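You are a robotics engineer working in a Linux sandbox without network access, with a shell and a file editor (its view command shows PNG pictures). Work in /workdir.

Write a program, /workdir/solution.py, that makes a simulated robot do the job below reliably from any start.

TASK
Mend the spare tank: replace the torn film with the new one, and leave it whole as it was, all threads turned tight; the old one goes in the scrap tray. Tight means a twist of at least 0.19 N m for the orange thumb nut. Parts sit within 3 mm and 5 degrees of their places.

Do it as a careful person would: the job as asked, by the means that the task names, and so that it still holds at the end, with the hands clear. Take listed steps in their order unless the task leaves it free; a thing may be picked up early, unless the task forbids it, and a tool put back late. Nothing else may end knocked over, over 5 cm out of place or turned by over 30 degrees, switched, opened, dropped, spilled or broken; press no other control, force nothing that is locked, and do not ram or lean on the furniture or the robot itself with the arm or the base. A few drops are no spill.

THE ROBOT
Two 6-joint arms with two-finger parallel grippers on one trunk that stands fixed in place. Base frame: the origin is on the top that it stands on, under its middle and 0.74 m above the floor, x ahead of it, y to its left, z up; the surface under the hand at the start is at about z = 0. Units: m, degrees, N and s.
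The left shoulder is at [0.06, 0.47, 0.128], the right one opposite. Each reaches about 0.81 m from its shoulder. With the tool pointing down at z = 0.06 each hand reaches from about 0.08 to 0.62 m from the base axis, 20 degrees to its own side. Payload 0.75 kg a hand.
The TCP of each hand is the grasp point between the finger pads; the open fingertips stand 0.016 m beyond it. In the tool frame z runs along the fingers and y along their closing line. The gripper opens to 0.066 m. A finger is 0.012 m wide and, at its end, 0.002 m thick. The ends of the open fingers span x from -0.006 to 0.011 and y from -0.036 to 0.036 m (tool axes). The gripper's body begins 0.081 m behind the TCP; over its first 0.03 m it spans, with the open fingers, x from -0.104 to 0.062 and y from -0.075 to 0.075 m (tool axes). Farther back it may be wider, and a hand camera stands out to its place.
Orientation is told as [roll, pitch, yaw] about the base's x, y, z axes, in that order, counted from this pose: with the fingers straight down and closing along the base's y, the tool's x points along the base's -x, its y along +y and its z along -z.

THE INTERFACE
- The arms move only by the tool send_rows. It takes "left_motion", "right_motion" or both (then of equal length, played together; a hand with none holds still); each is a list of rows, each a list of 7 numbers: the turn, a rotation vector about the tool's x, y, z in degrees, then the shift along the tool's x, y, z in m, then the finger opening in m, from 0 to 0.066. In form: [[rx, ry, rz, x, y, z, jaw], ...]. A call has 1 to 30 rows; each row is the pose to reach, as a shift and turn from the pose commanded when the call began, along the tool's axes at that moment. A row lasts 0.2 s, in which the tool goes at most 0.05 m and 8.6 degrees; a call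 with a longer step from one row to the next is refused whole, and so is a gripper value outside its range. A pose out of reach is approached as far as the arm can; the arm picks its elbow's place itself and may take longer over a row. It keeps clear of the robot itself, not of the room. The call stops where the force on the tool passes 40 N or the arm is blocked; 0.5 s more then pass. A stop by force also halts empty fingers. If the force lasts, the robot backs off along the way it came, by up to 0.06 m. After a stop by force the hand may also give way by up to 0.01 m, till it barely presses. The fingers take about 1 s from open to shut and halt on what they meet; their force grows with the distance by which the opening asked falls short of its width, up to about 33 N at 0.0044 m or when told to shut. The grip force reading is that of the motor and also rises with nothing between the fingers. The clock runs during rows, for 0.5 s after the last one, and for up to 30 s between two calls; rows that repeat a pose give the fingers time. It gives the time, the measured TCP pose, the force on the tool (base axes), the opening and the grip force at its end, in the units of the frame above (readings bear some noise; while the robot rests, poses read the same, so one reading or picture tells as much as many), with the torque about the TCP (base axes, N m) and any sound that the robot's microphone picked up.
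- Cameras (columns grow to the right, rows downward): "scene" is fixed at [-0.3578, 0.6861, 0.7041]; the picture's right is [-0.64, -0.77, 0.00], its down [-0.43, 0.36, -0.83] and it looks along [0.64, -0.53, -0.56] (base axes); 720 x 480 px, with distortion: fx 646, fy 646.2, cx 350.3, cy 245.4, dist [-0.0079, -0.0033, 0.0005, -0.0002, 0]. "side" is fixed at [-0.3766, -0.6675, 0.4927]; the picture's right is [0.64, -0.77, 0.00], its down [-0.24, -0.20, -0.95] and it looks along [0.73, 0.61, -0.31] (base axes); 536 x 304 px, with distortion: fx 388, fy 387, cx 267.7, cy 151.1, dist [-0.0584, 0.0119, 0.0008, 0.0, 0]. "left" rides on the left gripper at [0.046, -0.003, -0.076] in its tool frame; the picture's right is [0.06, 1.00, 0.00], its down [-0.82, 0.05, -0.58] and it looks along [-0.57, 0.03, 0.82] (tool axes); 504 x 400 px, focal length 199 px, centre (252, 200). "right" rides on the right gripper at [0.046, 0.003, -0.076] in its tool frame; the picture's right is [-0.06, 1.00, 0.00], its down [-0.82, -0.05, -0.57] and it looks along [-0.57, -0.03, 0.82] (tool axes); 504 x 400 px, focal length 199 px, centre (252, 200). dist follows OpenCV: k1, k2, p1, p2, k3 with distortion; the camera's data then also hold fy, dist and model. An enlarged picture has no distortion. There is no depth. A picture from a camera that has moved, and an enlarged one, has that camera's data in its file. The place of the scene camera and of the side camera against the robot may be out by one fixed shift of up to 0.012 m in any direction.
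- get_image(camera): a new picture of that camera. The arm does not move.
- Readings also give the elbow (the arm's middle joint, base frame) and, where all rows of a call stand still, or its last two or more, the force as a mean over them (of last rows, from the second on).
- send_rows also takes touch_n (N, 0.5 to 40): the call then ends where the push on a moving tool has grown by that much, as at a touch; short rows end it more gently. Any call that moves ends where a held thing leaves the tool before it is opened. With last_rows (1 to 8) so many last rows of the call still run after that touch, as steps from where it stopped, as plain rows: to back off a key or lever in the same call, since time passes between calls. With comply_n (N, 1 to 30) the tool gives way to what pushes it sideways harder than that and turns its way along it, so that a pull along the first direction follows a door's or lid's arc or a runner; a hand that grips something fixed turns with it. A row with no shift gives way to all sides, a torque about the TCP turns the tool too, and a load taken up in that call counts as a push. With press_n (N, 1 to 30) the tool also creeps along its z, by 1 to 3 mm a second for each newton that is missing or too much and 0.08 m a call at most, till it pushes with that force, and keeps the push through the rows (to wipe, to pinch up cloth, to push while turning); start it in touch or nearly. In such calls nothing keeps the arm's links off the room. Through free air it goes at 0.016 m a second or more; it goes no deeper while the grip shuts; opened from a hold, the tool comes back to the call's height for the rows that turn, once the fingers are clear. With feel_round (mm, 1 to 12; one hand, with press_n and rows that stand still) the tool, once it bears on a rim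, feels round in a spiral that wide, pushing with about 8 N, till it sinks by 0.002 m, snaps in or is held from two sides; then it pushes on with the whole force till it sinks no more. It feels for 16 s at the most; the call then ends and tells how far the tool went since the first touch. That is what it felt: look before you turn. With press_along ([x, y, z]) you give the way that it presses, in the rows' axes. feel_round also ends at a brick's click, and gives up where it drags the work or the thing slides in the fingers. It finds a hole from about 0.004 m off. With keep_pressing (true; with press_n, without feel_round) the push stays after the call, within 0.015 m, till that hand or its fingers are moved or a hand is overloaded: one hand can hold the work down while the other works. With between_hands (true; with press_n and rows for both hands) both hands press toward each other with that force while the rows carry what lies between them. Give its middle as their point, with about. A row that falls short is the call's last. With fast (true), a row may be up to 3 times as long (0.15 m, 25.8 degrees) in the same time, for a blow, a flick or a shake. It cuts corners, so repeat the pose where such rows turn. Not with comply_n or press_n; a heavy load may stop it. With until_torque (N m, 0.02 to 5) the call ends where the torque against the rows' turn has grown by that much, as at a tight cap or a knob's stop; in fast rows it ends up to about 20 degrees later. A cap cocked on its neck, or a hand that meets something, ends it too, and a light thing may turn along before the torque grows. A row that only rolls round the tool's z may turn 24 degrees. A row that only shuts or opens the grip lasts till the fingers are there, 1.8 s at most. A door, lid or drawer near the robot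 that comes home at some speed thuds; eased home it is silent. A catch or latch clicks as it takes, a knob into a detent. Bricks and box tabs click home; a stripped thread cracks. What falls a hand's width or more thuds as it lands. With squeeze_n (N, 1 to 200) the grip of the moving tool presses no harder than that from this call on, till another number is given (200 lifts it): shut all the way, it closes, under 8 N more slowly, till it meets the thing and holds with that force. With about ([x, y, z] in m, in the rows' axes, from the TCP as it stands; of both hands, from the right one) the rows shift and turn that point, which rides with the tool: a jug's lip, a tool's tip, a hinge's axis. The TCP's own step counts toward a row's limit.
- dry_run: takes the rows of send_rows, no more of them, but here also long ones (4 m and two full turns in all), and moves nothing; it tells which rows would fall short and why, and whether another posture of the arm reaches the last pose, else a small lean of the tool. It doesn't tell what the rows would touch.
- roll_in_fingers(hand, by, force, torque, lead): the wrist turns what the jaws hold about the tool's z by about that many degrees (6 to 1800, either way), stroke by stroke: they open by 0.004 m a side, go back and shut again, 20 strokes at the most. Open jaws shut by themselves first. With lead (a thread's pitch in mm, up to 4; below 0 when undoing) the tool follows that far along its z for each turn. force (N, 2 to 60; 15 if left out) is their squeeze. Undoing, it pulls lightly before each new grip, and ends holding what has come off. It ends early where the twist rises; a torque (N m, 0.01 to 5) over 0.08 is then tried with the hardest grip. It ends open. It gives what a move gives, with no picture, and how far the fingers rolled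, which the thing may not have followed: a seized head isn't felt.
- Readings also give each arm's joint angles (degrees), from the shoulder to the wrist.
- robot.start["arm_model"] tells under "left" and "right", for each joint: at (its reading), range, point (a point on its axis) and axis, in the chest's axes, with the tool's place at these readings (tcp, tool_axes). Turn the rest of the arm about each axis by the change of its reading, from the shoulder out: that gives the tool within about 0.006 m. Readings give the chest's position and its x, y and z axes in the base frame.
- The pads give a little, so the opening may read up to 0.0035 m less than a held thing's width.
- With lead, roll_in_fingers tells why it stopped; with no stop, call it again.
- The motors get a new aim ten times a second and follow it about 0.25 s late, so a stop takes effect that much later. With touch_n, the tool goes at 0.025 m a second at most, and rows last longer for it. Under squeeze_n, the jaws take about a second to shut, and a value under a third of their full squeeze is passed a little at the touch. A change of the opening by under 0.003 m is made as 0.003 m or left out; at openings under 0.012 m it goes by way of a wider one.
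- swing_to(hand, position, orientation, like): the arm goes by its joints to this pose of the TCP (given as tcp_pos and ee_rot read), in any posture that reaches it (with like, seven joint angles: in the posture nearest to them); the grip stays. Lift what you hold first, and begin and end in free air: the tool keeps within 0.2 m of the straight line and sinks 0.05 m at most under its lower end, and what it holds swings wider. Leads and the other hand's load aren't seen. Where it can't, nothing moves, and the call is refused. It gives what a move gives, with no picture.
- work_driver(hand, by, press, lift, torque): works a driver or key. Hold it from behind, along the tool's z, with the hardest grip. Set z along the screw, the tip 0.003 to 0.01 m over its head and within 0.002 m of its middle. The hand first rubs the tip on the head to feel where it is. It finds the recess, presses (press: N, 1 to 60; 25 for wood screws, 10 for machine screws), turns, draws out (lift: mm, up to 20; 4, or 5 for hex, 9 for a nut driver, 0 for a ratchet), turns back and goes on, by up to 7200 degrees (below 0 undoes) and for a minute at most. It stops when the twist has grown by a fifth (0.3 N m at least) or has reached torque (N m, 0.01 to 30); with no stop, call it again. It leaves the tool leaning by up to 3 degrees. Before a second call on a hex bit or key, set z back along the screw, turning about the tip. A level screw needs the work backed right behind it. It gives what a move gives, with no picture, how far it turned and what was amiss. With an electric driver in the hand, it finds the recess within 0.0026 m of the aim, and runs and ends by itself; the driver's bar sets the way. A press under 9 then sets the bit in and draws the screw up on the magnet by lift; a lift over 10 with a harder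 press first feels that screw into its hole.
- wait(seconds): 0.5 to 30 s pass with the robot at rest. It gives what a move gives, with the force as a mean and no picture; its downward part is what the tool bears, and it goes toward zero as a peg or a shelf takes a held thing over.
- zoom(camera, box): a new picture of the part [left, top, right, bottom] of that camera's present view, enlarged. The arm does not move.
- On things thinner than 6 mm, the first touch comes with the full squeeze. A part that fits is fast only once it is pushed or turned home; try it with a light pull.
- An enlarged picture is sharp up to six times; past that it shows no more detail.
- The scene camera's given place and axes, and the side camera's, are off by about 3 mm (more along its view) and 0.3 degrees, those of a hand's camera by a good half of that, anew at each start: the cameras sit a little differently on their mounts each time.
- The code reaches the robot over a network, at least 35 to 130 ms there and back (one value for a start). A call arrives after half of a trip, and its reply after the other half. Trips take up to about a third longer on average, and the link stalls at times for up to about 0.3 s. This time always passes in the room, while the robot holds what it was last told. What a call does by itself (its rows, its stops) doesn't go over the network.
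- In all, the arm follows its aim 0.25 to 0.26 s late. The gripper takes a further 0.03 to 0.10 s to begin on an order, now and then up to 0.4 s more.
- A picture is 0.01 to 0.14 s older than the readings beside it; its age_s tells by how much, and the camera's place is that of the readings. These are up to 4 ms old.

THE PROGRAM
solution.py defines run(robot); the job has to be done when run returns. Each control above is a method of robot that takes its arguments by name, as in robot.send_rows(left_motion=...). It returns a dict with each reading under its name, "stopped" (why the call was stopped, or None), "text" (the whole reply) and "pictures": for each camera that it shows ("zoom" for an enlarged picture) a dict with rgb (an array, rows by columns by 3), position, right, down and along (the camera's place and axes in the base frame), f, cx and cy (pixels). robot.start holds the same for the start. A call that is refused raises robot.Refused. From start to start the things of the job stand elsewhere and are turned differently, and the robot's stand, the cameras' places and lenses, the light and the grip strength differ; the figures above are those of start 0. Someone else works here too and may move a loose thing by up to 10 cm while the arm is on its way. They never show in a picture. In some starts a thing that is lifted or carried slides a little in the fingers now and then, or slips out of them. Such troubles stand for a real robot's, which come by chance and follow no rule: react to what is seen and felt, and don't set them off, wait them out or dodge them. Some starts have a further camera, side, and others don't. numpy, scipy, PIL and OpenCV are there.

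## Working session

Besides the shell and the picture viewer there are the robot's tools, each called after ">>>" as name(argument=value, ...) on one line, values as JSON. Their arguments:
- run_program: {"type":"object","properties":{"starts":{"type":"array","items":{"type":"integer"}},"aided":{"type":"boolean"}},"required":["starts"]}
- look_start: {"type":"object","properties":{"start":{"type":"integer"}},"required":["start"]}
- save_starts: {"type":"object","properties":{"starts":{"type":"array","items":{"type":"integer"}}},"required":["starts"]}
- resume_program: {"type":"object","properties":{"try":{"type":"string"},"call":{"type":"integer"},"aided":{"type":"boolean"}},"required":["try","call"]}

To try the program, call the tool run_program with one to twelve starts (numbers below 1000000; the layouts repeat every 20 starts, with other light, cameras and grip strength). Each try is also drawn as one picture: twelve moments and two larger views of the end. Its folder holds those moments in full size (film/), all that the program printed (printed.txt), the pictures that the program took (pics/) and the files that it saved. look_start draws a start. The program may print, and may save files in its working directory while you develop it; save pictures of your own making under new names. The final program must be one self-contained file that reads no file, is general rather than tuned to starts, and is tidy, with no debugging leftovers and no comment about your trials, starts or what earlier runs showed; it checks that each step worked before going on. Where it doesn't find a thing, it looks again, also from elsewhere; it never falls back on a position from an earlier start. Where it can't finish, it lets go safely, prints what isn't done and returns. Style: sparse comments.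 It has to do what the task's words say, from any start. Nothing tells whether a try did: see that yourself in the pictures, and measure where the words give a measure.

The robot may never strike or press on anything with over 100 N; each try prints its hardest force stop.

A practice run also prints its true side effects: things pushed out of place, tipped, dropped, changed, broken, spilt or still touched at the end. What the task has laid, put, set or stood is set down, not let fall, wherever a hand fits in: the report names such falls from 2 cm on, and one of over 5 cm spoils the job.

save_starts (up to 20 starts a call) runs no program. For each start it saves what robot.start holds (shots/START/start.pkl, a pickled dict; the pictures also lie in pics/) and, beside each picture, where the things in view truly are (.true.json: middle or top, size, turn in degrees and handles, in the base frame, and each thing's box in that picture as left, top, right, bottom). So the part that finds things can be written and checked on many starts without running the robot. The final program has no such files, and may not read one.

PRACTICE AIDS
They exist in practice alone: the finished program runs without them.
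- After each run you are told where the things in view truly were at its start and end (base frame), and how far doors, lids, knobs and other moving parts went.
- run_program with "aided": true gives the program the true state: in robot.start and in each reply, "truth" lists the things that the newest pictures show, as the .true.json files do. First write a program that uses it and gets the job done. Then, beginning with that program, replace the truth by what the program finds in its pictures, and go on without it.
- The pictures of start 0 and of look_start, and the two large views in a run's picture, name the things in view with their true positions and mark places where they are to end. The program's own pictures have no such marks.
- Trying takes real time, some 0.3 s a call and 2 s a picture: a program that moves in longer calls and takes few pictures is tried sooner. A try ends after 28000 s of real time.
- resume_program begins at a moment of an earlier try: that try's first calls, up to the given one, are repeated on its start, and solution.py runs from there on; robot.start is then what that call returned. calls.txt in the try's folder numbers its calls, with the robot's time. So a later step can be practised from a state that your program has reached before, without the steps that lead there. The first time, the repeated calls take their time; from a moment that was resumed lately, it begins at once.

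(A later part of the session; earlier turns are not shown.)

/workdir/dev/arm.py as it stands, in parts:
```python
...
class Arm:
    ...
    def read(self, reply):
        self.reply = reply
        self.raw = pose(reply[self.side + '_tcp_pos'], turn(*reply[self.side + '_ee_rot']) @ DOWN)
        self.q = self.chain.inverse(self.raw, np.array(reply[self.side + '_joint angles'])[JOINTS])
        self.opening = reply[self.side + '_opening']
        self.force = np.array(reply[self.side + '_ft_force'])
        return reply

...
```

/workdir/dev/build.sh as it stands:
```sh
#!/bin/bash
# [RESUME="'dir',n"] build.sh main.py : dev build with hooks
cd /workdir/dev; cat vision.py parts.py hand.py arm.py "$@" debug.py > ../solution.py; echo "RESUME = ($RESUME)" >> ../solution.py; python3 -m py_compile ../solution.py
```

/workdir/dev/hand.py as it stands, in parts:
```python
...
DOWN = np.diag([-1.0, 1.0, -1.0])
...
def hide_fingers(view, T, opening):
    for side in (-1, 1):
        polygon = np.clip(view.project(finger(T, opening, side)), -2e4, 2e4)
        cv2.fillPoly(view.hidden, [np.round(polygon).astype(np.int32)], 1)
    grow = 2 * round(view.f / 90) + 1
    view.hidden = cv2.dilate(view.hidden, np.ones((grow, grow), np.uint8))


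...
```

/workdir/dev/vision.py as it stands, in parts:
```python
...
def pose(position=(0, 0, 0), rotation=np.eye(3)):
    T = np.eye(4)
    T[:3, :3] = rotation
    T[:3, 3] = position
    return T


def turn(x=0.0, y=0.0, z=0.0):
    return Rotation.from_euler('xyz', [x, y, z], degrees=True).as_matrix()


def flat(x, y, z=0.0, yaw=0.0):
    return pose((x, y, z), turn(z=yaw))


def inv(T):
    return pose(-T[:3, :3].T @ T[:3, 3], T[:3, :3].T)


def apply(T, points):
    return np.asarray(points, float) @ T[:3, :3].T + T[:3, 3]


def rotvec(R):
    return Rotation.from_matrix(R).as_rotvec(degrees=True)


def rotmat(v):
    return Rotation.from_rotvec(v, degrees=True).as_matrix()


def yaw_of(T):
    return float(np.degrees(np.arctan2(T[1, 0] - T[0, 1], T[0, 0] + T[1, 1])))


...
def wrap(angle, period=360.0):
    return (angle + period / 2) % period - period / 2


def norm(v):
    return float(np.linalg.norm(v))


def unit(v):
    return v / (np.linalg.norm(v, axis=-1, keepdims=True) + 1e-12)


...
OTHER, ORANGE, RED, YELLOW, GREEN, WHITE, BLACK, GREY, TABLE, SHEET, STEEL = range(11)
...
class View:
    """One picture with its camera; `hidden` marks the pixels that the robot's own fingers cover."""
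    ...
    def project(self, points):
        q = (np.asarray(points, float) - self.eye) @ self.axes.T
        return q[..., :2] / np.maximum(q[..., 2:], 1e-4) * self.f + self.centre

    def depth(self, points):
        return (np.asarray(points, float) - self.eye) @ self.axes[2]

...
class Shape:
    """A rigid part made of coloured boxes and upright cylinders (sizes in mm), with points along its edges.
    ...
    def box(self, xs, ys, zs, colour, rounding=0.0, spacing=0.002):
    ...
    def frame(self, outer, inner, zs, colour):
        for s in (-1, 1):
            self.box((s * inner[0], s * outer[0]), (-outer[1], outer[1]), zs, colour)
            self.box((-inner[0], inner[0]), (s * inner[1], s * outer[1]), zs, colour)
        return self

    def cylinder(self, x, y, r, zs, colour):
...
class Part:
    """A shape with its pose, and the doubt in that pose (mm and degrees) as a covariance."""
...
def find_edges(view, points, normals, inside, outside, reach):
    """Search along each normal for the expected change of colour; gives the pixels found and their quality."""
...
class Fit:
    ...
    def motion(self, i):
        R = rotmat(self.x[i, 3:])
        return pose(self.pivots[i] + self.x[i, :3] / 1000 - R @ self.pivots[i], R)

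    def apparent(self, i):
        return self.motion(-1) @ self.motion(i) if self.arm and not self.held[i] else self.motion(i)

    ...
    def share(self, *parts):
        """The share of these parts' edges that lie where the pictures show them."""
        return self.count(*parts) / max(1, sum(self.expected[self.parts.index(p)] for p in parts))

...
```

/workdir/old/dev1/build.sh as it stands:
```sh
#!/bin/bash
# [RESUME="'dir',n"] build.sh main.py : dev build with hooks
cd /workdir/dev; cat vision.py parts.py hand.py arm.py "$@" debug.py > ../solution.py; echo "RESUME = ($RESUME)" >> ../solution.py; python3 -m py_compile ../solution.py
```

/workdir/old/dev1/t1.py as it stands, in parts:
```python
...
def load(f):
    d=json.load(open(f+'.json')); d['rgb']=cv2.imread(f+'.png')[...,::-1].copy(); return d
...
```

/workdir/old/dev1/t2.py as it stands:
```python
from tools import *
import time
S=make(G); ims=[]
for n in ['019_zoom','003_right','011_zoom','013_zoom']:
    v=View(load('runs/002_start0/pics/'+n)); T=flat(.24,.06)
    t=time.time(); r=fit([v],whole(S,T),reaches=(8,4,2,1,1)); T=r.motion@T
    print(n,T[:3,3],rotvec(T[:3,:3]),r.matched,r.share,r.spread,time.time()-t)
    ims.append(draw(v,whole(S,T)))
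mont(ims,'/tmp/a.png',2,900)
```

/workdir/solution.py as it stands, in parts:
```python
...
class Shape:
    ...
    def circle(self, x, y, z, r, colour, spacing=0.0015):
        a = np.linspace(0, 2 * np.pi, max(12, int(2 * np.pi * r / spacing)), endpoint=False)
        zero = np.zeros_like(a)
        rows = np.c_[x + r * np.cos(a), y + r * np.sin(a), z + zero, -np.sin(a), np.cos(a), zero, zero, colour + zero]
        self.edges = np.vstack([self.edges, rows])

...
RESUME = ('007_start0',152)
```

```bash
cd /workdir; cat old/dev1/common.py old/dev1/exp4.py old/dev1/exp5.py; cat dev/mont.py; ls runs; ls shots/0 shots/0/pics; python3 - <<'E'
import json
print(open('/workdir/shots/0/pics/000_scene.true.json').read()[:3500])
E
```

```text
S=make(G)
def whole(T,nuts=range(4)):
    return [(S['plate'],T),(S['stops'],T),(S['old'],T@flat(0,0,.008)),(S['gasket'],T@flat(0,0,.012)),(S['rim'],T@flat(0,0,.015))]+[(S['nut'],T@flat(*STUDS[i,:2],.035)) for i in nuts]
def track(a,T,nuts=range(4),box=None):
    v=[a.look(box)]
    T=search(v,whole(T,nuts),[],shifts(T[:3,3],.012,.0015),.0015)@T
    return fit(v,whole(T,nuts),reaches=(4,2,1,1)).motion@T,v
def scenezoom(robot,P,r,cam='scene'):
    v=View(robot.start['pictures'][cam]); c=v.project(P); h=r*v.f/v.depth(P)
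    return robot.zoom(camera=cam,box=[int(c[0]-1.5*h),int(c[1]-h),int(c[0]+1.5*h),int(c[1]+h)])

def run(robot):
    c=truth('steel bottom plate')[0]['centre']; T=flat(c[0],c[1])
    Lf,R=Arm(robot,'left'),Arm(robot,'right')
    home={'left':down(.2,.3,.2),'right':down(.2,-.22,.2)}
    for a in (Lf,R): a.move(home[a.side]); a.calibrate()
    on=[0,1,2,3]
    spots={0:(.1,-.12),2:(.17,-.12),1:(.17,.22),3:(.24,.22)}
    for i in (0,2,1,3):
        a=R if i in(0,2) else Lf
        y0=-90 if a is R else -150
        yl=45 if a is R else -45
        a.settle(down(*apply(T,STUDS[i])[:2],.1,yl),.002); T,v=track(a,T,on)
        N=T@flat(*STUDS[i,:2],.035)
        a.settle(N@down(0,0,.045,y0),.002,jaw=.04); T,v=track(a,T,on); N=T@flat(*STUDS[i,:2],.035)
        a.settle(N@down(0,0,.019,y0),.001,step=.005)
        for k in range(11):
            a.spin([(-240,0.0),(240,.034)])
            g=N@down(0,0,.019+min(.006,.00064*(k+1)),y0)
            if a.miss(g)[0]>.0015: a.move(g)
        on.remove(i)
        a.grip(0.0)
        a.move(g@flat(0,0,-.025),step=.003)
        v=[a.look((190,120,315,220))]
        H=fit(v,[(S['nut'],a.T@inv(down(0,0,.019)))],sure_of=(2,2,3,1,1,.1)).motion@a.T@inv(down(0,0,.019))
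        L('tool in nut',P6(inv(H)@a.T)); ptruth('orange thumb nut')
        if i==0: scenezoom(robot,N[:3,3]+[0,0,.015],.03)
        a.move(down(*spots[i],.08,0)); a.move(down(*spots[i],.028,0))
        a.move(down(*spots[i],.008,0),step=.002,touch_n=4)
        a.grip(.04); a.move(down(*spots[i],.1,0),jaw=.066); ptruth('orange thumb nut')
        if i in (2,3): a.move(home[a.side])
    a=Lf
    def obs():
        R.look(); R.look((170,140,330,270))
    R.settle(down(c[0],c[1]-.2,.08,90),.002); obs()
    for name,tn,off,z,yaw,spot,zs in (('rim','black tank rim',(-.0485,0),.039,-90,(-.06,.2,0),.024),('gasket','red gasket',(-.0655,0),.034,-90,(.03,.24,0),.022),('old','torn film',(0,.0925),.03,0,(.365,.43,0),.026)):
        def body(T): return whole(T,[])[:{'rim':5,'gasket':4,'old':3}[name]]
        a.settle(T@down(*off,.1,yaw),.002,jaw=.035)
        v=[a.look()]; T=search(v,body(T),[],shifts(T[:3,3],.012,.0015),.0015)@T; T=fit(v,body(T)).motion@T
        a.settle(T@down(*off,z,yaw),.001,step=.01)
        a.grip(0.0); a.look()
        P0=a.T.copy()
        a.move(pose((0,0,.055))@P0,step=.003); a.look(); obs(); ptruth(tn,'steel bottom plate')
        scenezoom(robot,T[:3,3]+[0,0,.03],.08)
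        g=flat(spot[0],spot[1])@down(*off,.09,yaw)
        a.move(g); obs(); a.move(pose((0,0,zs+.012-.09))@g); ptruth(tn)
        a.move(pose((0,0,zs-.015-.09))@g,step=.002,touch_n=4); a.grip(.035); a.move(g); a.look(); ptruth(tn)
    a.move(home['left'])
    scenezoom(robot,T[:3,3]+[0,0,.02],.07); scenezoom(robot,apply(T,STUDS[1])+[0,0,.025],.03)
    R.look((200,150,300,230))

def run(robot):
    c=truth('steel bottom plate')[0]['centre']; T=flat(c[0],c[1])
    Lf,R=Arm(robot,'left'),Arm(robot,'right')
    home={'left':down(.2,.3,.2),'right':down(.2,-.22,.2)}
    for a in (Lf,R): a.move(home[a.side]); a.calibrate()
    on=[0,1,2,3]
    spots={0:(.1,-.12),2:(.17,-.12),1:(.17,.22),3:(.24,.22)}
    for i in (0,2,1,3):
        a=R if i in(0,2) else Lf
        y0=-90 if a is R else -150
        yl=45 if a is R else -45
        a.settle(down(*apply(T,STUDS[i])[:2],.1,yl),.002); T,v=track(a,T,on)
        N=T@flat(*STUDS[i,:2],.035)
        a.settle(N@down(0,0,.045,y0),.002,jaw=.04); T,v=track(a,T,on); N=T@flat(*STUDS[i,:2],.035)
        a.settle(N@down(0,0,.019,y0),.001,step=.005)
        for k in range(11):
            a.spin([(-240,0.0),(240,.034)])
            g=N@down(0,0,.019+min(.006,.00064*(k+1)),y0)
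            if a.miss(g)[0]>.0015: a.move(g)
        on.remove(i)
        a.grip(0.0)
        a.move(g@flat(0,0,-.025),step=.003)
        v=[a.look((190,120,315,220))]
        H=fit(v,[(S['nut'],a.T@inv(down(0,0,.019)))],sure_of=(2,2,3,1,1,.1)).motion@a.T@inv(down(0,0,.019))
        L('tool in nut',P6(inv(H)@a.T)); ptruth('orange thumb nut')
        if i==0: scenezoom(robot,N[:3,3]+[0,0,.015],.03)
        a.move(down(*spots[i],.08,0)); a.move(down(*spots[i],.028,0))
        a.move(down(*spots[i],.008,0),step=.002,touch_n=4)
        a.grip(.04); a.move(down(*spots[i],.1,0),jaw=.066); ptruth('orange thumb nut')
        if i in (2,3): a.move(home[a.side])
    a=Lf; T=flat(c[0],c[1])
    def loc(a,B,box=None):
        v=[a.look(box)]; M=search(v,B,[],shifts(B[0][1][:3,3],.012,.0015),.0015)
        M=fit(v,[(s,M@X) for s,X in B]).motion@M
        a.correct(inv(M)); L('bias',rotvec(a.bias),a.shift*1000)
    for name,tn,off,z,yaw,spot,zs in (('rim','black tank rim',(-.0485,.03),.039,-90,(-.04,.22,0),.024),('gasket','red gasket',(-.0655,0),.033,-90,(-.04,.22,0),.041),('old','torn film',(0,.0925),.03,0,(.365,.43,0),.026)):
        B=whole(T,[])[:{'rim':5,'gasket':4,'old':3}[name]]
        a.settle(T@down(*off,.09,yaw),.002,jaw=.03); loc(a,B)
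        a.settle(T@down(*off,z+.025,yaw),.001); loc(a,B)
        a.settle(T@down(*off,z,yaw),.0007,step=.01); loc(a,B); L('at',P6(inv(T)@a.T))
        a.grip(0.0); a.look(); L('at',P6(inv(T)@a.T))
        P0=a.T.copy()
        for h in (.01,.02,.03,.04,.05):
            a.move(pose((0,0,h))@P0,step=.003); ptruth(tn,'steel bottom plate')
        a.look(); scenezoom(robot,T[:3,3]+[0,0,.04],.08)
        g=flat(spot[0],spot[1])@down(*off,.09,yaw)
        a.move(g); a.move(pose((0,0,zs+.012-.09))@g); ptruth(tn)
        a.move(pose((0,0,zs-.015-.09))@g,step=.002,touch_n=4); a.grip(.03); a.move(g); a.look(); ptruth(tn)
        F=flat(spot[0],spot[1])
        if name!='old':
            a.move(F@down(-.0485,.045,zs+.02,-90),jaw=.066); v=a.look(); p=v.project(apply(F,(-.0485,.0755,zs-.004 if name=='rim' else .023)))
            a.look((p[0]-42,max(0,p[1]-33),p[0]+42,max(0,p[1]-33)+66)); a.move(g)
    a.move(T@down(0,.04,.12,-90),jaw=.066); a.look()
    a.move(T@down(-.0485,.06,.075,-90)); v=a.look(); p=v.project(apply(T,(-.0485,.0755,.02))); a.look((p[0]-63,max(0,p[1]-50),p[0]+63,max(0,p[1]-50)+100))
    a.move(home['left'])
    scenezoom(robot,T[:3,3]+[0,0,.02],.075); scenezoom(robot,apply(T,STUDS[1])+[0,0,.025],.03)
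    scenezoom(robot,np.array([.42,.05,.14]),.17)
    n=truth('new film')[0]; F=flat(*n['centre'][:2],0,n['yaw']-90)
    a=R; a.move(F@down(0,0,.14,90),jaw=.066); loc(a,[(S['new'],F)])
    a.move(F@down(-.0485,-.045,.045,90)); v=a.look(); p=v.project(apply(F,(-.0485,-.0755,.004))); a.look((p[0]-42,max(0,p[1]-33),p[0]+42,max(0,p[1]-33)+66))
    a.move(F@down(0,-.0925,.07,0),jaw=.03); loc(a,[(S['new'],F)])
    a.settle(F@down(0,-.0925,.022,0),.001,step=.01); loc(a,[(S['new'],F)]); a.grip(0.0); a.look()
    a.move(F@down(0,-.0925,.09,0)); a.look(); ptruth('new film')
    a.settle(T@down(0,-.0925,.085,0),.001); a.look(); ptruth('new film'); scenezoom(robot,T[:3,3]+[0,0,.04],.08)
import sys,cv2,numpy as np,glob
def mont(files,out,cols=3,w=600,label=True):
    ims=[]
    for f in files:
        im=cv2.imread(f) if isinstance(f,str) else f
        h=int(w*0.8); s=min(w/im.shape[1],h/im.shape[0])
        im=cv2.resize(im,None,fx=s,fy=s,interpolation=cv2.INTER_AREA if s<1 else cv2.INTER_CUBIC)
        c=np.zeros((h,w,3),np.uint8); c[:im.shape[0],:im.shape[1]]=im[:h,:w]
        if label and isinstance(f,str): cv2.putText(c,f.split('/')[-1][:-4],(4,16),0,0.5,(0,255,255),1)
        ims.append(c)
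    while len(ims)%cols: ims.append(np.zeros_like(ims[0]))
    cv2.imwrite(out,np.vstack([np.hstack(ims[i:i+cols]) for i in range(0,len(ims),cols)]))
if __name__=='__main__':
    mont(sys.argv[4:],sys.argv[1],int(sys.argv[2]),int(sys.argv[3]))
002_start0
003_start0
004_start0
005_start0
005_start1
006_start0
007_start0
008_start0
shots/0:
pics
start.pkl

shots/0/pics:
000_left.json
000_left.png
000_left.true.json
000_right.json
000_right.png
000_right.true.json
000_scene.json
000_scene.png
000_scene.true.json
000_side.json
000_side.png
000_side.true.json
{"time_s": 0.0, "things": [{"name": "new film", "centre": [0.47, -0.322, 0.01], "size": [0.198, 0.112, 0.02], "yaw": 95.0, "tilt": 0, "foot_top_z": [0.0, 0.02], "box": [430, 159, 502, 205]}, {"name": "red gasket", "centre": [0.24, 0.06, 0.021], "size": [0.166, 0.144, 0.018], "yaw": -90.0, "tilt": 0, "foot_top_z": [0.012, 0.03], "box": [351, 266, 467, 334]}, {"name": "black tank rim", "centre": [0.24, 0.06, 0.025], "size": [0.166, 0.112, 0.02], "yaw": -90.0, "tilt": 0, "foot_top_z": [0.015, 0.035], "box": [351, 256, 468, 333]}, {"name": "orange thumb nut", "centre": [0.191, 0.136, 0.042], "size": [0.027, 0.027, 0.015], "yaw": -90.0, "tilt": 0, "foot_top_z": [0.035, 0.05], "box": [389, 307, 406, 322]}, {"name": "orange thumb nut", "centre": [0.192, -0.015, 0.042], "size": [0.027, 0.027, 0.015], "yaw": -90.0, "tilt": 0, "foot_top_z": [0.035, 0.05], "box": [454, 271, 470, 285]}, {"name": "orange thumb nut", "centre": [0.288, 0.136, 0.042], "size": [0.027, 0.027, 0.015], "yaw": -90.0, "tilt": 0, "foot_top_z": [0.035, 0.05], "box": [349, 278, 365, 292]}, {"name": "orange thumb nut", "centre": [0.289, -0.015, 0.042], "size": [0.027, 0.027, 0.015], "yaw": -90.0, "tilt": 0, "foot_top_z": [0.035, 0.05], "box": [414, 245, 429, 259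]}, {"name": "torn film", "centre": [0.24, 0.06, 0.018], "size": [0.198, 0.112, 0.02], "yaw": -90.0, "tilt": 0, "foot_top_z": [0.008, 0.028], "box": [351, 264, 467, 336]}, {"name": "scrap", "top": [0.365, 0.43, 0.004], "size": [0.254, 0.174], "yaw": -90.0}, {"name": "leaflet", "centre": [0.449, 0.053, 0.133], "size": [0.42, 0.193, 0.265], "yaw": -87.0, "tilt": 0, "foot_top_z": [0.0, 0.265], "box": [211, 81, 446, 319]}, {"name": "steel bottom plate", "centre": [0.24, 0.06, 0.024], "size": [0.166, 0.112, 0.048], "yaw": -90.0, "tilt": 0, "foot_top_z": [0.0, 0.048], "box": [351, 250, 466, 338]}, {"name": "wooden rest", "centre": [0.35, -0.28, 0.004], "size": [0.16, 0.1, 0.008], "yaw": -90.0, "tilt": 0, "foot_top_z": [0.0, 0.008], "box": [445, 187, 531, 234]}, {"name": "scrap tray", "centre": [0.365, 0.43, 0.015], "size": [0.26, 0.18, 0.03], "yaw": -90.0, "tilt": 0, "foot_top_z": [0.0, 0.03], "box": [72, 286, 280, 436]}]}
```

View /workdir/start0/pics/000_scene.png

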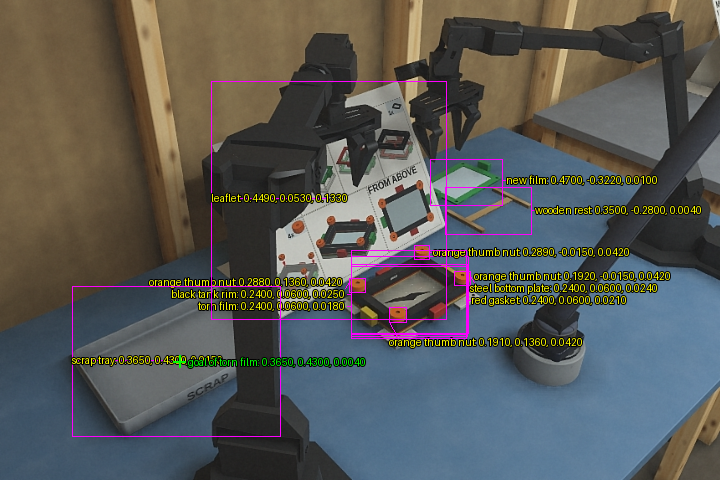

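```bash
cd /workdir; python3 dev/t2.py "dict(s0=.7,s1=16.5,s2=16.4,sx=28,sy=50)"
```

```text
[155] [130  69  43  63 178] [134  91  72 153 332] ['(0.4 -0.0 -0.0 | 0.00 -0.00 -0.11)'] (array([-0.973,  0.741, -2.941]), array([-4.134, -0.407, -0.466]))
[161] [ 95  53  72  59 198] [103  67  98  95 329] ['(0.6 -0.1 -0.0 | 0.00 -0.00 -0.04)'] (array([-0.771,  0.834, -2.72 ]), array([-3.728, -0.523, -0.969]))
[191] [ 91  37   0 218] [103  65  41 223] ['(0.3 0.3 -0.0 | 0.00 0.00 -0.03)'] (array([-0.598,  1.301, -2.761]), array([-3.375, -1.021,  0.104]))
[195] [ 54  37  50 249] [ 76  62 104 253] ['(0.2 0.2 -0.0 | 0.00 -0.00 0.01)'] (array([-0.708,  1.015, -3.123]), array([-2.92 , -0.771, -0.114]))
[219] [ 98  49 240] [108  80 333] ['(-0.2 0.5 -0.0 | -0.00 0.00 0.06)'] (array([-0.634,  0.966, -2.833]), array([-2.402, -2.556,  0.455]))
[223] [ 47  45 172] [ 70  81 180] ['(-0.1 0.0 -0.0 | -0.00 0.00 0.20)'] (array([-0.898,  0.528, -2.25 ]), array([-2.73 , -2.995, -0.464]))
[246] [173 716] [ 204 1115] ['(-0.7 0.8 -0.0 | 0.00 0.00 0.20)'] (array([-0.928,  0.627, -2.904]), array([-2.631, -1.308,  0.2  ]))
[248, 249] [222 660] [ 303 1155] ['(-0.8 1.0 -0.0 | -0.00 0.00 0.03)'] (array([-0.87 ,  0.214, -2.487]), array([-3.292, -0.76 , -0.128]))
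[251] [137 865] [ 190 1129] ['(-0.9 1.1 -0.0 | 0.01 0.01 0.01)'] None
[252] [ 31 245] [ 77 309] ['(-0.7 0.9 -0.0 | -0.00 -0.00 0.02)'] None
('endx', 'bottom') 23 [-0.637 -0.104 -0.074]
('endx', 'top') 45 [-0.091 -0.042  0.053]
('endy', 'bottom') 11 [0.131 0.209 0.289]
('endy', 'top') 57 [-0.062 -0.007  0.083]
('outx', 'bottom') 28 [0.006 0.017 0.027]
('outx', 'top') 233 [0.    0.062 0.153]
('outy', 'bottom') 33 [-0.751 -0.634  0.829]
('outy', 'top') 143 [-0.12   0.005  0.058]
```

View /tmp/m.png

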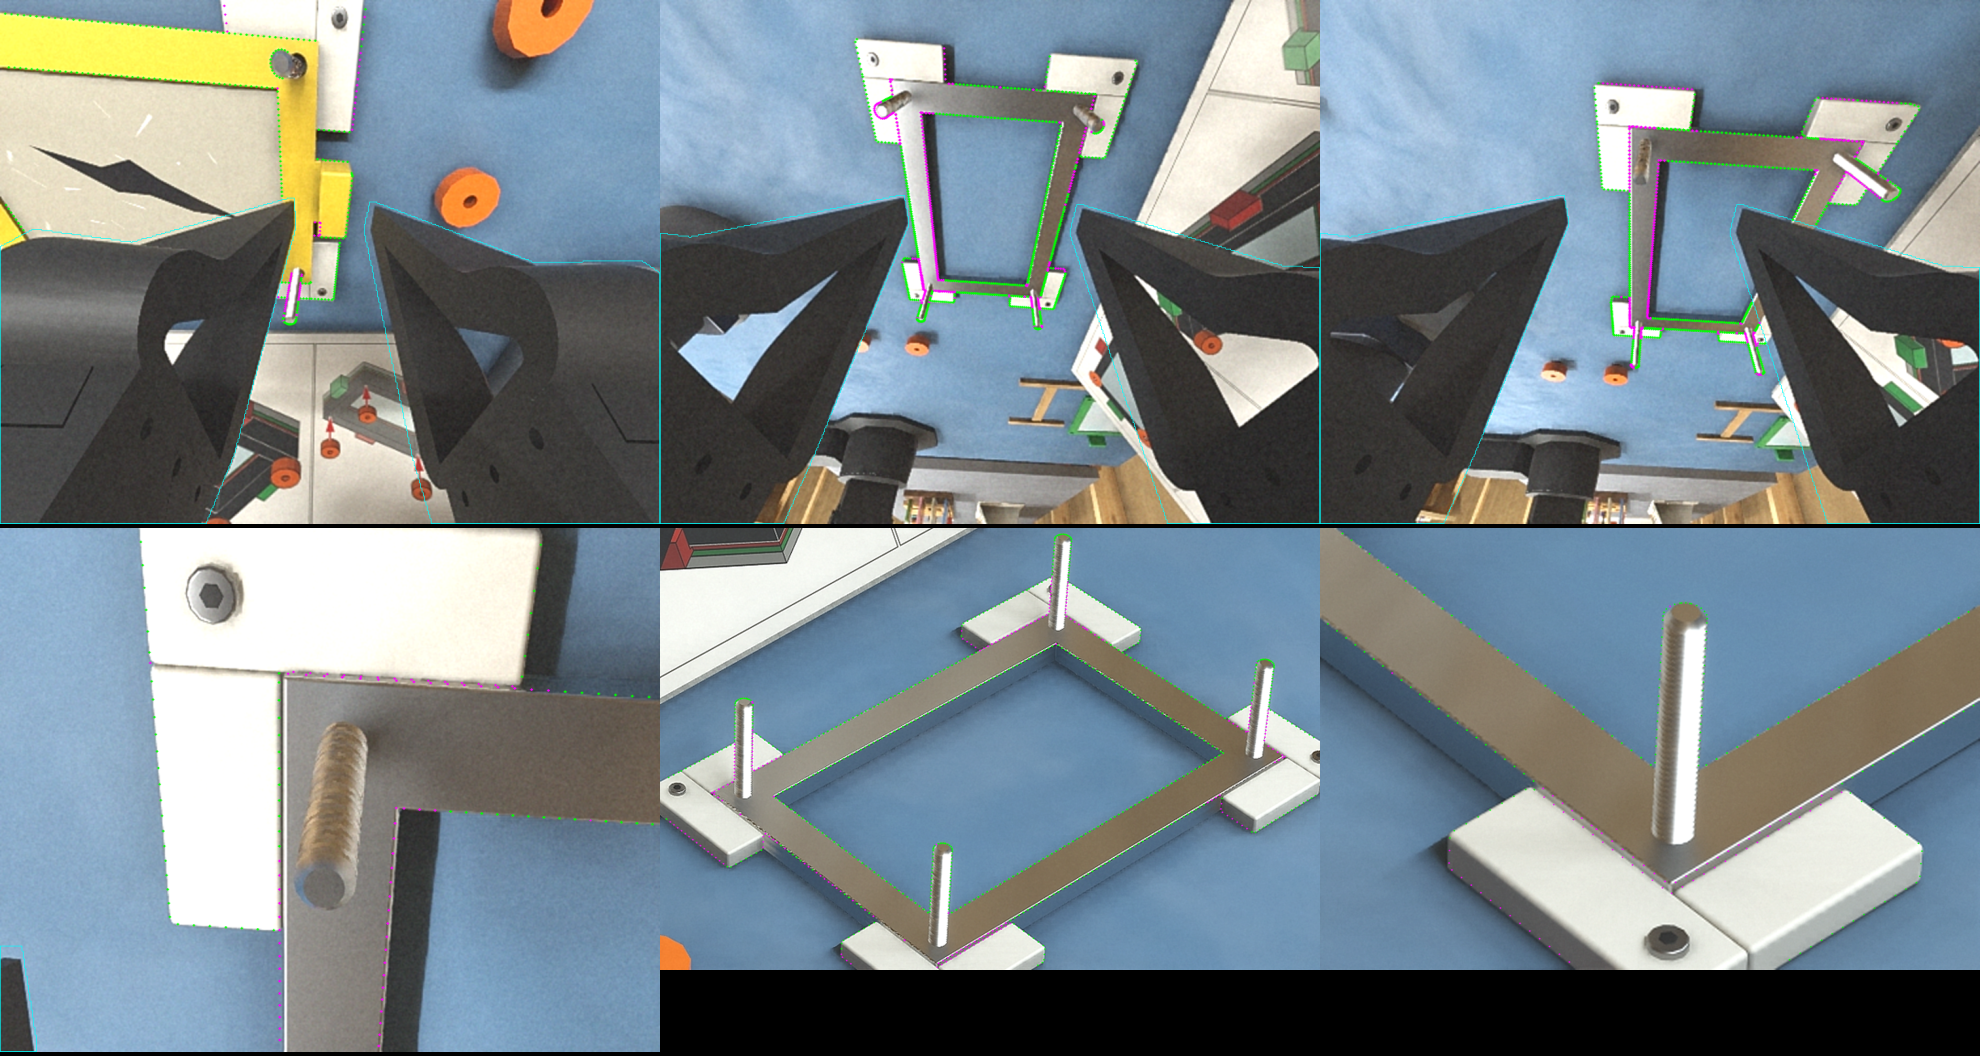

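```bash
cd /workdir; cp dev/parts.py old/parts_G.py; cp dev/arm.py old/arm2.py
cat > dev/parts.py <<'E'


# ---------------------------------------------------------------- the things (mm; x across the tank, y along it)

OUTER, INNER = (56, 83), (41, 68)
CORNERS = [(-1, -1), (1, -1), (1, 1), (-1, 1)]


def film_shape(colour):
    shape = Shape().frame(OUTER, INNER, (0, 4), colour).box((-41, 41), (-68, 68), (1.5, 2), SHEET)
    for s in (-1, 1):
        shape.box((-15, 15), (s * 87, s * 99), (0, 20), colour, 1.5).box((-15, 15), (s * 83, s * 88), (0, 4), colour)
    return shape


OLD_FILM, NEW_FILM = film_shape(YELLOW), film_shape(GREEN)
GASKET = Shape().frame(OUTER, INNER, (0, 3), RED)
RIM = Shape().frame(OUTER, INNER, (0, 20), BLACK)
NUT = Shape().cylinder(0, 0, 13.3, (5, 15), ORANGE).cylinder(0, 0, 6, (0, 5), ORANGE)
PLATE = Shape().frame(OUTER, INNER, (7.99, 8), STEEL)
STOPS = Shape()
for sx, sy in CORNERS:
    PLATE.cylinder(sx * 48.5, sy * 75.5, 3, (8, 47.3), STEEL).cylinder(sx * 48.5, sy * 75.5, 2.2, (47.3, 48), STEEL)
    STOPS.box((sx * 28, sx * 72.5), (sy * 83.7, sy * 99.4), (0, 7), WHITE, 1.0)
    STOPS.box((sx * 56.7, sx * 72.5), (sy * 50, sy * 84.7), (0, 7), WHITE, 1.0)
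for sx in (-1, 1):
    GASKET.box((sx * 60, sx * 72), (-15, 15), (0, 18), RED, 1.5).box((sx * 56, sx * 61), (-15, 15), (0, 3), RED)
TRAY = Shape().box((-90, 90), (-130, 130), (0, 30), GREY, spacing=0.005)
LEAFLET = Shape().box((0, 305), (-210, 210), (-2, 0), WHITE, spacing=0.005)
LEAFLET_FOOT = Shape().box((0, 30), (-210, 210), (0, 2), WHITE, spacing=0.02)
LEAFLET_SLOPE = pose(rotation=turn(y=-60.2))
E
cat > dev/arm.py <<'E'


# ---------------------------------------------------------------- the arms

JOINTS = [0, 1, 3, 4, 5, 6]
WIDE = 0.066
DEAD_BAND = np.array([0.3, 0.66, 0.36, 0.1, 0.03, 0.24])
SCATTER = np.array([0.08, 0.09, 0.12, 0.11, 0.16, 0.11])
DROOP = np.array([0, 150, 150, 0, 0, 0])


class Chain:
    """An arm's kinematics in the base frame; joint angles in degrees."""

    def __init__(self, model, chest):
        self.at = np.array(model['at'])[JOINTS]
        self.range = np.array(model['range'])[JOINTS]
        self.points = apply(chest, np.array(model['point'])[JOINTS])
        self.axes = unit(np.array(model['axis'])[JOINTS]) @ chest[:3, :3].T
        self.tool = chest @ pose(model['tcp'], Rotation.from_matrix(np.array(model['tool_axes']).T).as_matrix())

    def forward(self, q):
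        T, axes, points = np.eye(4), [], []
        for R, axis, point in zip(rotmat(self.axes * (q - self.at)[:, None]), self.axes, self.points):
            axes.append(T[:3, :3] @ axis)
            points.append(apply(T, point))
            T = T @ pose(point - R @ point, R)
        T = T @ self.tool
        return T, np.c_[np.cross(axes, T[:3, 3] - np.array(points)) * np.pi / 180, axes].T

    def inverse(self, goal, q):
        q = np.array(q, float)
        for _ in range(40):
            T, J = self.forward(q)
            error = np.r_[goal[:3, 3] - T[:3, 3], rotvec(goal[:3, :3] @ T[:3, :3].T)]
            step = np.linalg.lstsq(J, error, rcond=None)[0]
            q += step / max(1.0, np.abs(step).max() / 15)
            if np.abs(step).max() < 1e-3:
                break
        return q


def tool_yaw(T):
    return yaw_of(T[:3, :3] @ DOWN)


def down(x, y, z, yaw=0.0):
    return pose((x, y, z), turn(z=yaw) @ DOWN)


def raised(T, by):
    return pose((0, 0, by)) @ T


class Arm:
    """One arm. Each joint droops, and trails its command by a dead band, which every motion here takes up first.

    A Kalman filter follows what is left of the joints' sag and the commanded pose, which cannot be read.
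    """

    def __init__(self, robot, side):
        self.robot, self.side = robot, side
        start = robot.start
        chest = pose(start['chest position'], Rotation.from_matrix(np.array(start['chest axes']).T).as_matrix())
        self.chain = Chain(start['arm_model'][side], chest)
        self.bias, self.shift, self.cov = np.eye(3), np.zeros(3), np.diag([25.0] * 3 + [9.0] * 3)
        self.held, self.hold = None, np.eye(4)
        self.sag, self.way, self.filter = np.zeros(6), np.zeros(6), np.eye(12) * 0.05
        self.read(start)
        self.anchor(self.aim(self.q), 0.004, 0.7)
        self.jaw = min(self.opening, WIDE)
        self.sign = 1 if side == 'left' else -1
        axes = [[0.0595 * self.sign, 0.9982, 0], [-0.8165, 0.0487 * self.sign, -0.575], [-0.574, 0.034 * self.sign, 0.818]]
        self.mount = pose((0.046, -0.003 * self.sign, -0.076), Rotation.from_matrix(np.transpose(axes)).as_matrix())

    @property
    def T(self):
        """Where the tool is: its readings, with the offset that its camera last found."""
        return pose(self.raw[:3, 3] + self.shift, self.bias @ self.raw[:3, :3])

    def read(self, reply):
        self.raw = pose(reply[self.side + '_tcp_pos'], turn(*reply[self.side + '_ee_rot']) @ DOWN)
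        self.q = self.chain.inverse(self.raw, np.array(reply[self.side + '_joint angles'])[JOINTS])
        self.opening = reply[self.side + '_opening']
        self.torque = reply[self.side + '_wrist_torque'][2]
        if self.held:
            self.held.T = self.T @ self.hold

    def correct(self, motion):
        T = motion @ self.T
        self.bias, self.shift = T[:3, :3] @ self.raw[:3, :3].T, T[:3, 3] - self.raw[:3, 3]
        if self.held:
            self.held.T = T @ self.hold

    def heading(self, T):
        x, y = T[:2, 3] - self.chain.points[0, :2]
        return np.degrees(np.arctan2(y, x))

    def twist(self, T):
        """The wrist's turn from the middle of its range."""
        return wrap(tool_yaw(T) - self.heading(T))

    def reach(self, T):
        return norm(T[:2, 3] - self.chain.points[0, :2])

    def between(self, A, B, step, angle=5.5):
        """Poses from A (left out) to B that slow down at the end; the yaw goes the way the wrist can."""
        spin = self.heading(B) + self.twist(B) - self.heading(A) - self.twist(A)
        lean, shift = rotvec(A[:3, :3].T @ turn(z=-spin) @ B[:3, :3]), B[:3, 3] - A[:3, 3]
        steps = np.r_[np.ones(int(max(norm(shift) / step, (abs(spin) + norm(lean)) / angle) + 0.1)), 0.55, 0.25, 0.1]
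        return [pose(A[:3, 3] + shift * t, turn(z=spin * t) @ A[:3, :3] @ rotmat(lean * t))
                for t in np.cumsum(steps) / steps.sum()]

    def aim(self, q):
        return self.chain.forward(q + self.way * DEAD_BAND + DROOP * self.chain.forward(q)[1][2] + self.sag)[0]

    def anchor(self, command, metres, degrees):
        self.command = command
        self.filter = block_diag(self.filter[:6, :6], np.eye(3) * metres ** 2, np.eye(3) * degrees ** 2)

    def learn(self, wanted, travel):
        change = np.eye(12)
        change[6:9, 9:] = np.radians(np.cross(travel, np.eye(3)))
        P = change @ self.filter @ change.T + np.diag([0.002 + 0.05 * norm(travel)] * 6 + [0] * 6)
        H = np.c_[-np.eye(6), np.linalg.inv(self.chain.forward(self.q)[1])]
        gain = P @ H.T @ np.linalg.inv(H @ P @ H.T + np.diag(SCATTER ** 2 + (self.way == 0)))
        x = gain @ np.clip(self.q - wanted, -2, 2)
        self.sag, self.filter = self.sag + x[:6], P - gain @ H @ P
        self.command = pose(self.command[:3, 3] + x[6:9], rotmat(x[9:]) @ self.command[:3, :3])

    def send(self, rows, **options):
        """Play rows, each a pose relative to the commanded one and an opening; gives why they were stopped."""
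        before, self.jaw = self.raw, rows[-1][1]
        numbers = [[float(v) for v in (*rotvec(T[:3, :3]), *T[:3, 3], jaw)] for T, jaw in rows]
        reply = self.robot.send_rows(**{self.side + '_motion': numbers}, **options)
        self.read(reply)
        travel, turned = norm(self.raw[:3, 3] - before[:3, 3]), abs(wrap(tool_yaw(self.raw) - tool_yaw(before)))
        self.cov = self.cov + np.diag([0.02 + 40 * travel + 0.01 * turned] * 3 + [2 * travel + 0.002 * turned] * 3)
        if reply['stopped']:
            self.anchor(self.aim(self.q), 0.004, 0.7)
        else:
            self.command = self.command @ rows[-1][0]
        return reply['stopped']

    def follow(self, path, jaw=None, **options):
        """Go through the poses, one a row; gives why the motion was stopped, or None."""
        jaw = self.jaw if jaw is None else jaw
        for first in range(0, len(path), 30):
            origin, q, last, rows = self.command, self.q, self.q.copy(), []
            for T in path[first:first + 30]:
                q = self.chain.inverse(pose(T[:3, 3] - self.shift, self.bias.T @ T[:3, :3]), q)
                moves = np.abs(q - last) > 0.03
                self.way[moves], last[moves] = np.sign(q - last)[moves], q[moves]
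                rows.append((inv(origin) @ self.aim(q), jaw))
            stopped = self.send(rows, **options)
            if stopped:
                return stopped
            if first + 30 >= len(path):
                self.learn(q, self.command[:3, 3] - origin[:3, 3])
        return None

    def move(self, goal, jaw=None, step=0.03, **options):
        return self.follow(self.between(self.T, goal, step), jaw, **options)

    def miss(self, goal):
        """How far the tool is from the goal; a degree counts as 0.002 m."""
        return max(norm(goal[:3, 3] - self.T[:3, 3]), 0.002 * norm(rotvec(goal[:3, :3].T @ self.T[:3, :3])))

    def settle(self, goal, within, jaw=None, step=0.03):
        """Move through free air until the readings agree with the goal."""
        for _ in range(4):
            stopped = self.move(goal, jaw, step)
            if stopped or self.miss(goal) < within:
                return stopped
        return None

    def grip(self, jaw):
        return self.send([(np.eye(4), jaw)] * 2)

    def spin(self, steps, pace=23.5, **options):
        """Wrist turns, anticlockwise as seen from above, each with its opening: [(degrees, opening), ...]."""
        rows, at, jaw = [], 0.0, self.jaw
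        for by, opening in steps:
            n = int(np.ceil(abs(by) / pace))
            rows += [(flat(0, 0, 0, -at - by * k / n), opening) for k in range(opening == jaw, n + 1)]
            at, jaw = at + by, opening
        return self.send(rows, **options)

    def picture(self, box=None):
        if box is None:
            view = View(self.robot.get_image(camera=self.side)['pictures'][self.side])
        else:
            view = View(self.robot.zoom(camera=self.side, box=[int(v) for v in box])['pictures']['zoom'])
        camera = self.T @ self.mount
        view.eye, view.axes = camera[:3, 3], camera[:3, :3].T
        return view

    def look(self, box=None):
        view = self.picture(box)
        hide_fingers(view, self.T, self.opening)
        return view

    def calibrate(self):
        """Find how the camera sits on its mount, from the open fingertips in its picture."""
        fingers = Part('fingers', self.opening, self.T, (3, 3, 3, 0.2, 0.2, 0.2))
        fit = Fit([self.picture((140, 110, 364, 288))], [fingers], (5, 3, 1, 1), edges=finger_edges)
        if fit.share(fingers) > 0.8:
            self.mount = inv(self.T) @ inv(fit.motion(0)) @ self.T @ self.mount
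        return fit.share(fingers) > 0.8
E
cat > dev/debug.py <<'E'


# ======== development hooks ========
import pickle, os, time, traceback, inspect
np.set_printoptions(precision=4, suppress=True, linewidth=170)
_LOG = []
_state = dict(n=0, fits=0, t=0, truth={})
def L(*a):
    with open('log.txt', 'a') as f: print('[%d %.0fs]' % (_state['n'], _state['t']), *a, file=f)
def P6(T): return '(%.1f %.1f %.1f | %.2f %.2f %.2f)' % (*(T[:3, 3] * 1000), *Rotation.from_matrix(T[:3, :3] if T[2, 2] > 0 else T[:3, :3] @ DOWN).as_euler('xyz', degrees=True))
def draw(view, bodies, s=1.5, edges=None):
    im = cv2.resize(np.clip(view.rgb * 1.2, 0, 255).astype(np.uint8)[..., ::-1], None, fx=s, fy=s, interpolation=cv2.INTER_CUBIC)
    cs, _ = cv2.findContours(cv2.resize(view.hidden, None, fx=s, fy=s, interpolation=cv2.INTER_NEAREST), cv2.RETR_LIST, cv2.CHAIN_APPROX_NONE)
    cv2.drawContours(im, cs, -1, (255, 255, 0), 1)
    if not bodies: return im
    P, N, a, b, o = (edges or outline)(view, bodies)
    if len(P) == 0: return im
    px = view.project(P); tol = max(1, .4e-3 * view.f / np.median(view.depth(P))); seen, q = find_edges(view, P, N, a, b, round(2 * tol))
    for p, e, qq in zip(px, seen, q):
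        cv2.circle(im, tuple(((p + .5) * s * 16 - 8).astype(int)), 16, (0, 255, 0) if qq > .25 and norm(p - e) < tol else (255, 0, 255), -1, cv2.LINE_AA, 4)
    return im
_Fit = Fit
class Fit(_Fit):
    def __init__(self, views, parts, *a, **kw):
        _Fit.__init__(self, views, parts, *a, **kw)
        _state['fits'] += 1
        who = '<'.join(f.function for f in inspect.stack(0)[1:4])
        name = 'f%04d_%03d' % (_state['n'], _state['fits'])
        L('fit', name, who, ' '.join('%s %d/%d' % (p.name, m, e) + (' ' + P6(self.motion(i) @ p.T) if e and p.name != 'stops' else '') for i, (p, m, e) in enumerate(zip(self.parts, self.matched, self.expected)) if e), 'arm', self.x[-1].round(2) if self.arm else '')
        if DRAW:
            ims = [draw(v, [(p.shape, self.apparent(i) @ p.T) for i, p in enumerate(self.parts)], edges=kw.get('edges')) for v in views]
            h = max(i.shape[0] for i in ims)
            cv2.imwrite(name + '.jpg', np.hstack([cv2.copyMakeBorder(i, 0, h - i.shape[0], 0, 0, cv2.BORDER_CONSTANT) for i in ims]), [cv2.IMWRITE_JPEG_QUALITY, 85])
DRAW = False
def _enc(o):
    out = {k: v for k, v in o.items() if k != 'pictures'}
    out['pictures'] = {c: dict(p, rgb=cv2.imencode('.png', p['rgb'])[1]) for c, p in o.get('pictures', {}).items()}
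    return out
def _dec(o):
    return dict(o, pictures={c: dict(p, rgb=cv2.imdecode(p['rgb'], 1)) for c, p in o['pictures'].items()})
def _truth(o):
    new = {}
    for t in o.get('truth') or []: new.setdefault(t['name'], []).append(t)
    for n, ts in new.items():
        text = ' '.join('(%.0f %.0f %.0f y%.0f t%.0f)' % (*(np.array(t['centre']) * 1000), t['yaw'], t['tilt']) for t in ts if 'centre' in t)
        if text != _state['truth'].get(n, (0, 0))[1]: L('   TRUTH', n, text)
        _state['truth'][n] = ts, text
class _Spy:
    def __init__(self, robot):
        self._r = robot; self.start = robot.start; self.Refused = robot.Refused; self._old = []
        if RESUME:
            old, start = pickle.load(open('/workdir/runs/%s/log.pkl' % RESUME[0], 'rb'))
            self._old = old[:RESUME[1]]; self.start = _dec(start)
            if len(RESUME) > 2:
                _LOG.extend(self._old); _state['n'] = len(self._old)
                self.start = dict(self.start, **{k: v for k, v in robot.start.items() if k.startswith(('left', 'right', 'truth'))})
    def __getattr__(self, name):
        def call(**kw):
            global DRAW
            _state['n'] += 1
            DRAW = _state['n'] >= len(self._old) or DRAW_ALL
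            if _state['n'] <= len(self._old):
                oname, okw, o = self._old[_state['n'] - 1]
                assert oname == name and ('left_motion' in kw) == ('left_motion' in okw), ('replay diverged', _state['n'], name, oname)
                o = _dec(o); kw = okw
            else:
                try: o = getattr(self._r, name)(**kw)
                except self._r.Refused as e:
                    L('REFUSED', name, str(e)[:300], kw); raise
            _state['t'] = o.get('time_s', _state['t'])
            _LOG.append((name, kw, _enc(o)))
            if name not in ('get_image', 'zoom'):
                side = kw.get('hand') or ('left' if 'left_motion' in kw else 'right')
                extra = [l for l in o['text'].split('\n') if not l.startswith(('left', 'right', 'chest', 'time_s'))]
                opts = {k: v for k, v in kw.items() if not k.endswith('_motion') and k != 'hand'}
                if side + '_tcp_pos' in o:
                    L(name[:4], side[0], len(kw.get(side + '_motion', [])), opts or '', (np.array(o[side + '_tcp_pos']) * 1000).round(1), o[side + '_ee_rot'], 'F', o[side + '_ft_force'], 'Tz', o[side + '_wrist_torque'][2], 'op %.1f' % (o[side + '_opening'] * 1000), o[side + '_grip_force'], o['stopped'] or '', ' | '.join(extra), '<'.join(f.function for f in inspect.stack(0)[2:6]))
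                else: L(name, o['text'][:300])
            _truth(o)
            return o
        return call
def truth(name): return _state['truth'][name][0]
_run = run
def run(robot):
    spy = _Spy(robot)
    _truth(spy.start)
    t0 = time.time()
    try: _run(spy)
    except Exception:
        L(traceback.format_exc()); raise
    finally:
        L('real time %.0f, cpu %.0f' % (time.time() - t0, time.process_time()))
        pickle.dump((_LOG, _enc(spy.start)), open('log.pkl', 'wb'))
DRAW_ALL = False
E
cat > dev/exp6.py <<'E'

def run(robot):
    arms=[Arm(robot,'left'),Arm(robot,'right')]
    for a in arms:
        x,y,z=a.T[:3,3]
        g=down(.18,y,max(z,.25)); a.move(g); L('err',(a.T[:3,3]-g[:3,3])*1000)
        g=down(.2,a.sign*.34,.22); a.move(g); L('err',(a.T[:3,3]-g[:3,3])*1000)
        L('cal',a.calibrate(),P6(a.mount)); a.look()
    robot.get_image(camera='scene')
    if 'side' in robot.start['pictures']: robot.get_image(camera='side')
    for a in arms:
        g=down(.25,a.sign*.5,.25,a.sign*-60); a.move(g); L('err',(a.T[:3,3]-g[:3,3])*1000); a.look()
    robot.get_image(camera='scene')
E
dev/build.sh exp6.py; python3 - <<'E'
import pickle
s=pickle.load(open('/workdir/shots/0/start.pkl','rb'))
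print(s.keys()); print(s['arm_model']['left'])
E
```

```text
dict_keys(['stopped', 'text', 'time_s', 'left_tcp_pos', 'left_ee_rot', 'left_ft_force', 'left_wrist_torque', 'left_opening', 'left_grip_force', 'left_joint angles', 'left_elbow', 'right_tcp_pos', 'right_ee_rot', 'right_ft_force', 'right_wrist_torque', 'right_opening', 'right_grip_force', 'right_joint angles', 'right_elbow', 'chest position', 'chest axes', 'pictures', 'arm_model'])
{'at': [50.39, 8.4, 0.01, 77.14, 0.03, 95.67, 50.06], 'range': [[-175.0, 175.0], [-104.0, 70.0], [0.0, 0.0], [2.0, 178.0], [-175.0, 175.0], [-105.0, 126.0], [-175.0, 175.0]], 'point': [[0.06, 0.47, -0.048], [0.06, 0.47, 0.0], [0.06, 0.47, 0.0], [0.1255, 0.3908, 0.2881], [0.2526, 0.2372, 0.3037], [0.3162, 0.1604, 0.3114], [0.3147, 0.1621, 0.2067]], 'axis': [[0.0, 0.0, -1.0], [0.7704, 0.6375, 0.0], [0.0, 0.0, 0.0], [0.7704, 0.6375, 0.0], [-0.6356, 0.7681, -0.0778], [0.7705, 0.6375, -0.0006], [0.0139, -0.0159, 0.9998]], 'slides': [False, False, False, False, False, False, False], 'tcp': [0.3135, 0.1636, 0.1117], 'tool_axes': [[-0.9999, 0.005, 0.0132], [0.0052, 0.9999, 0.0158], [-0.0131, 0.0159, -0.9998]]}
```

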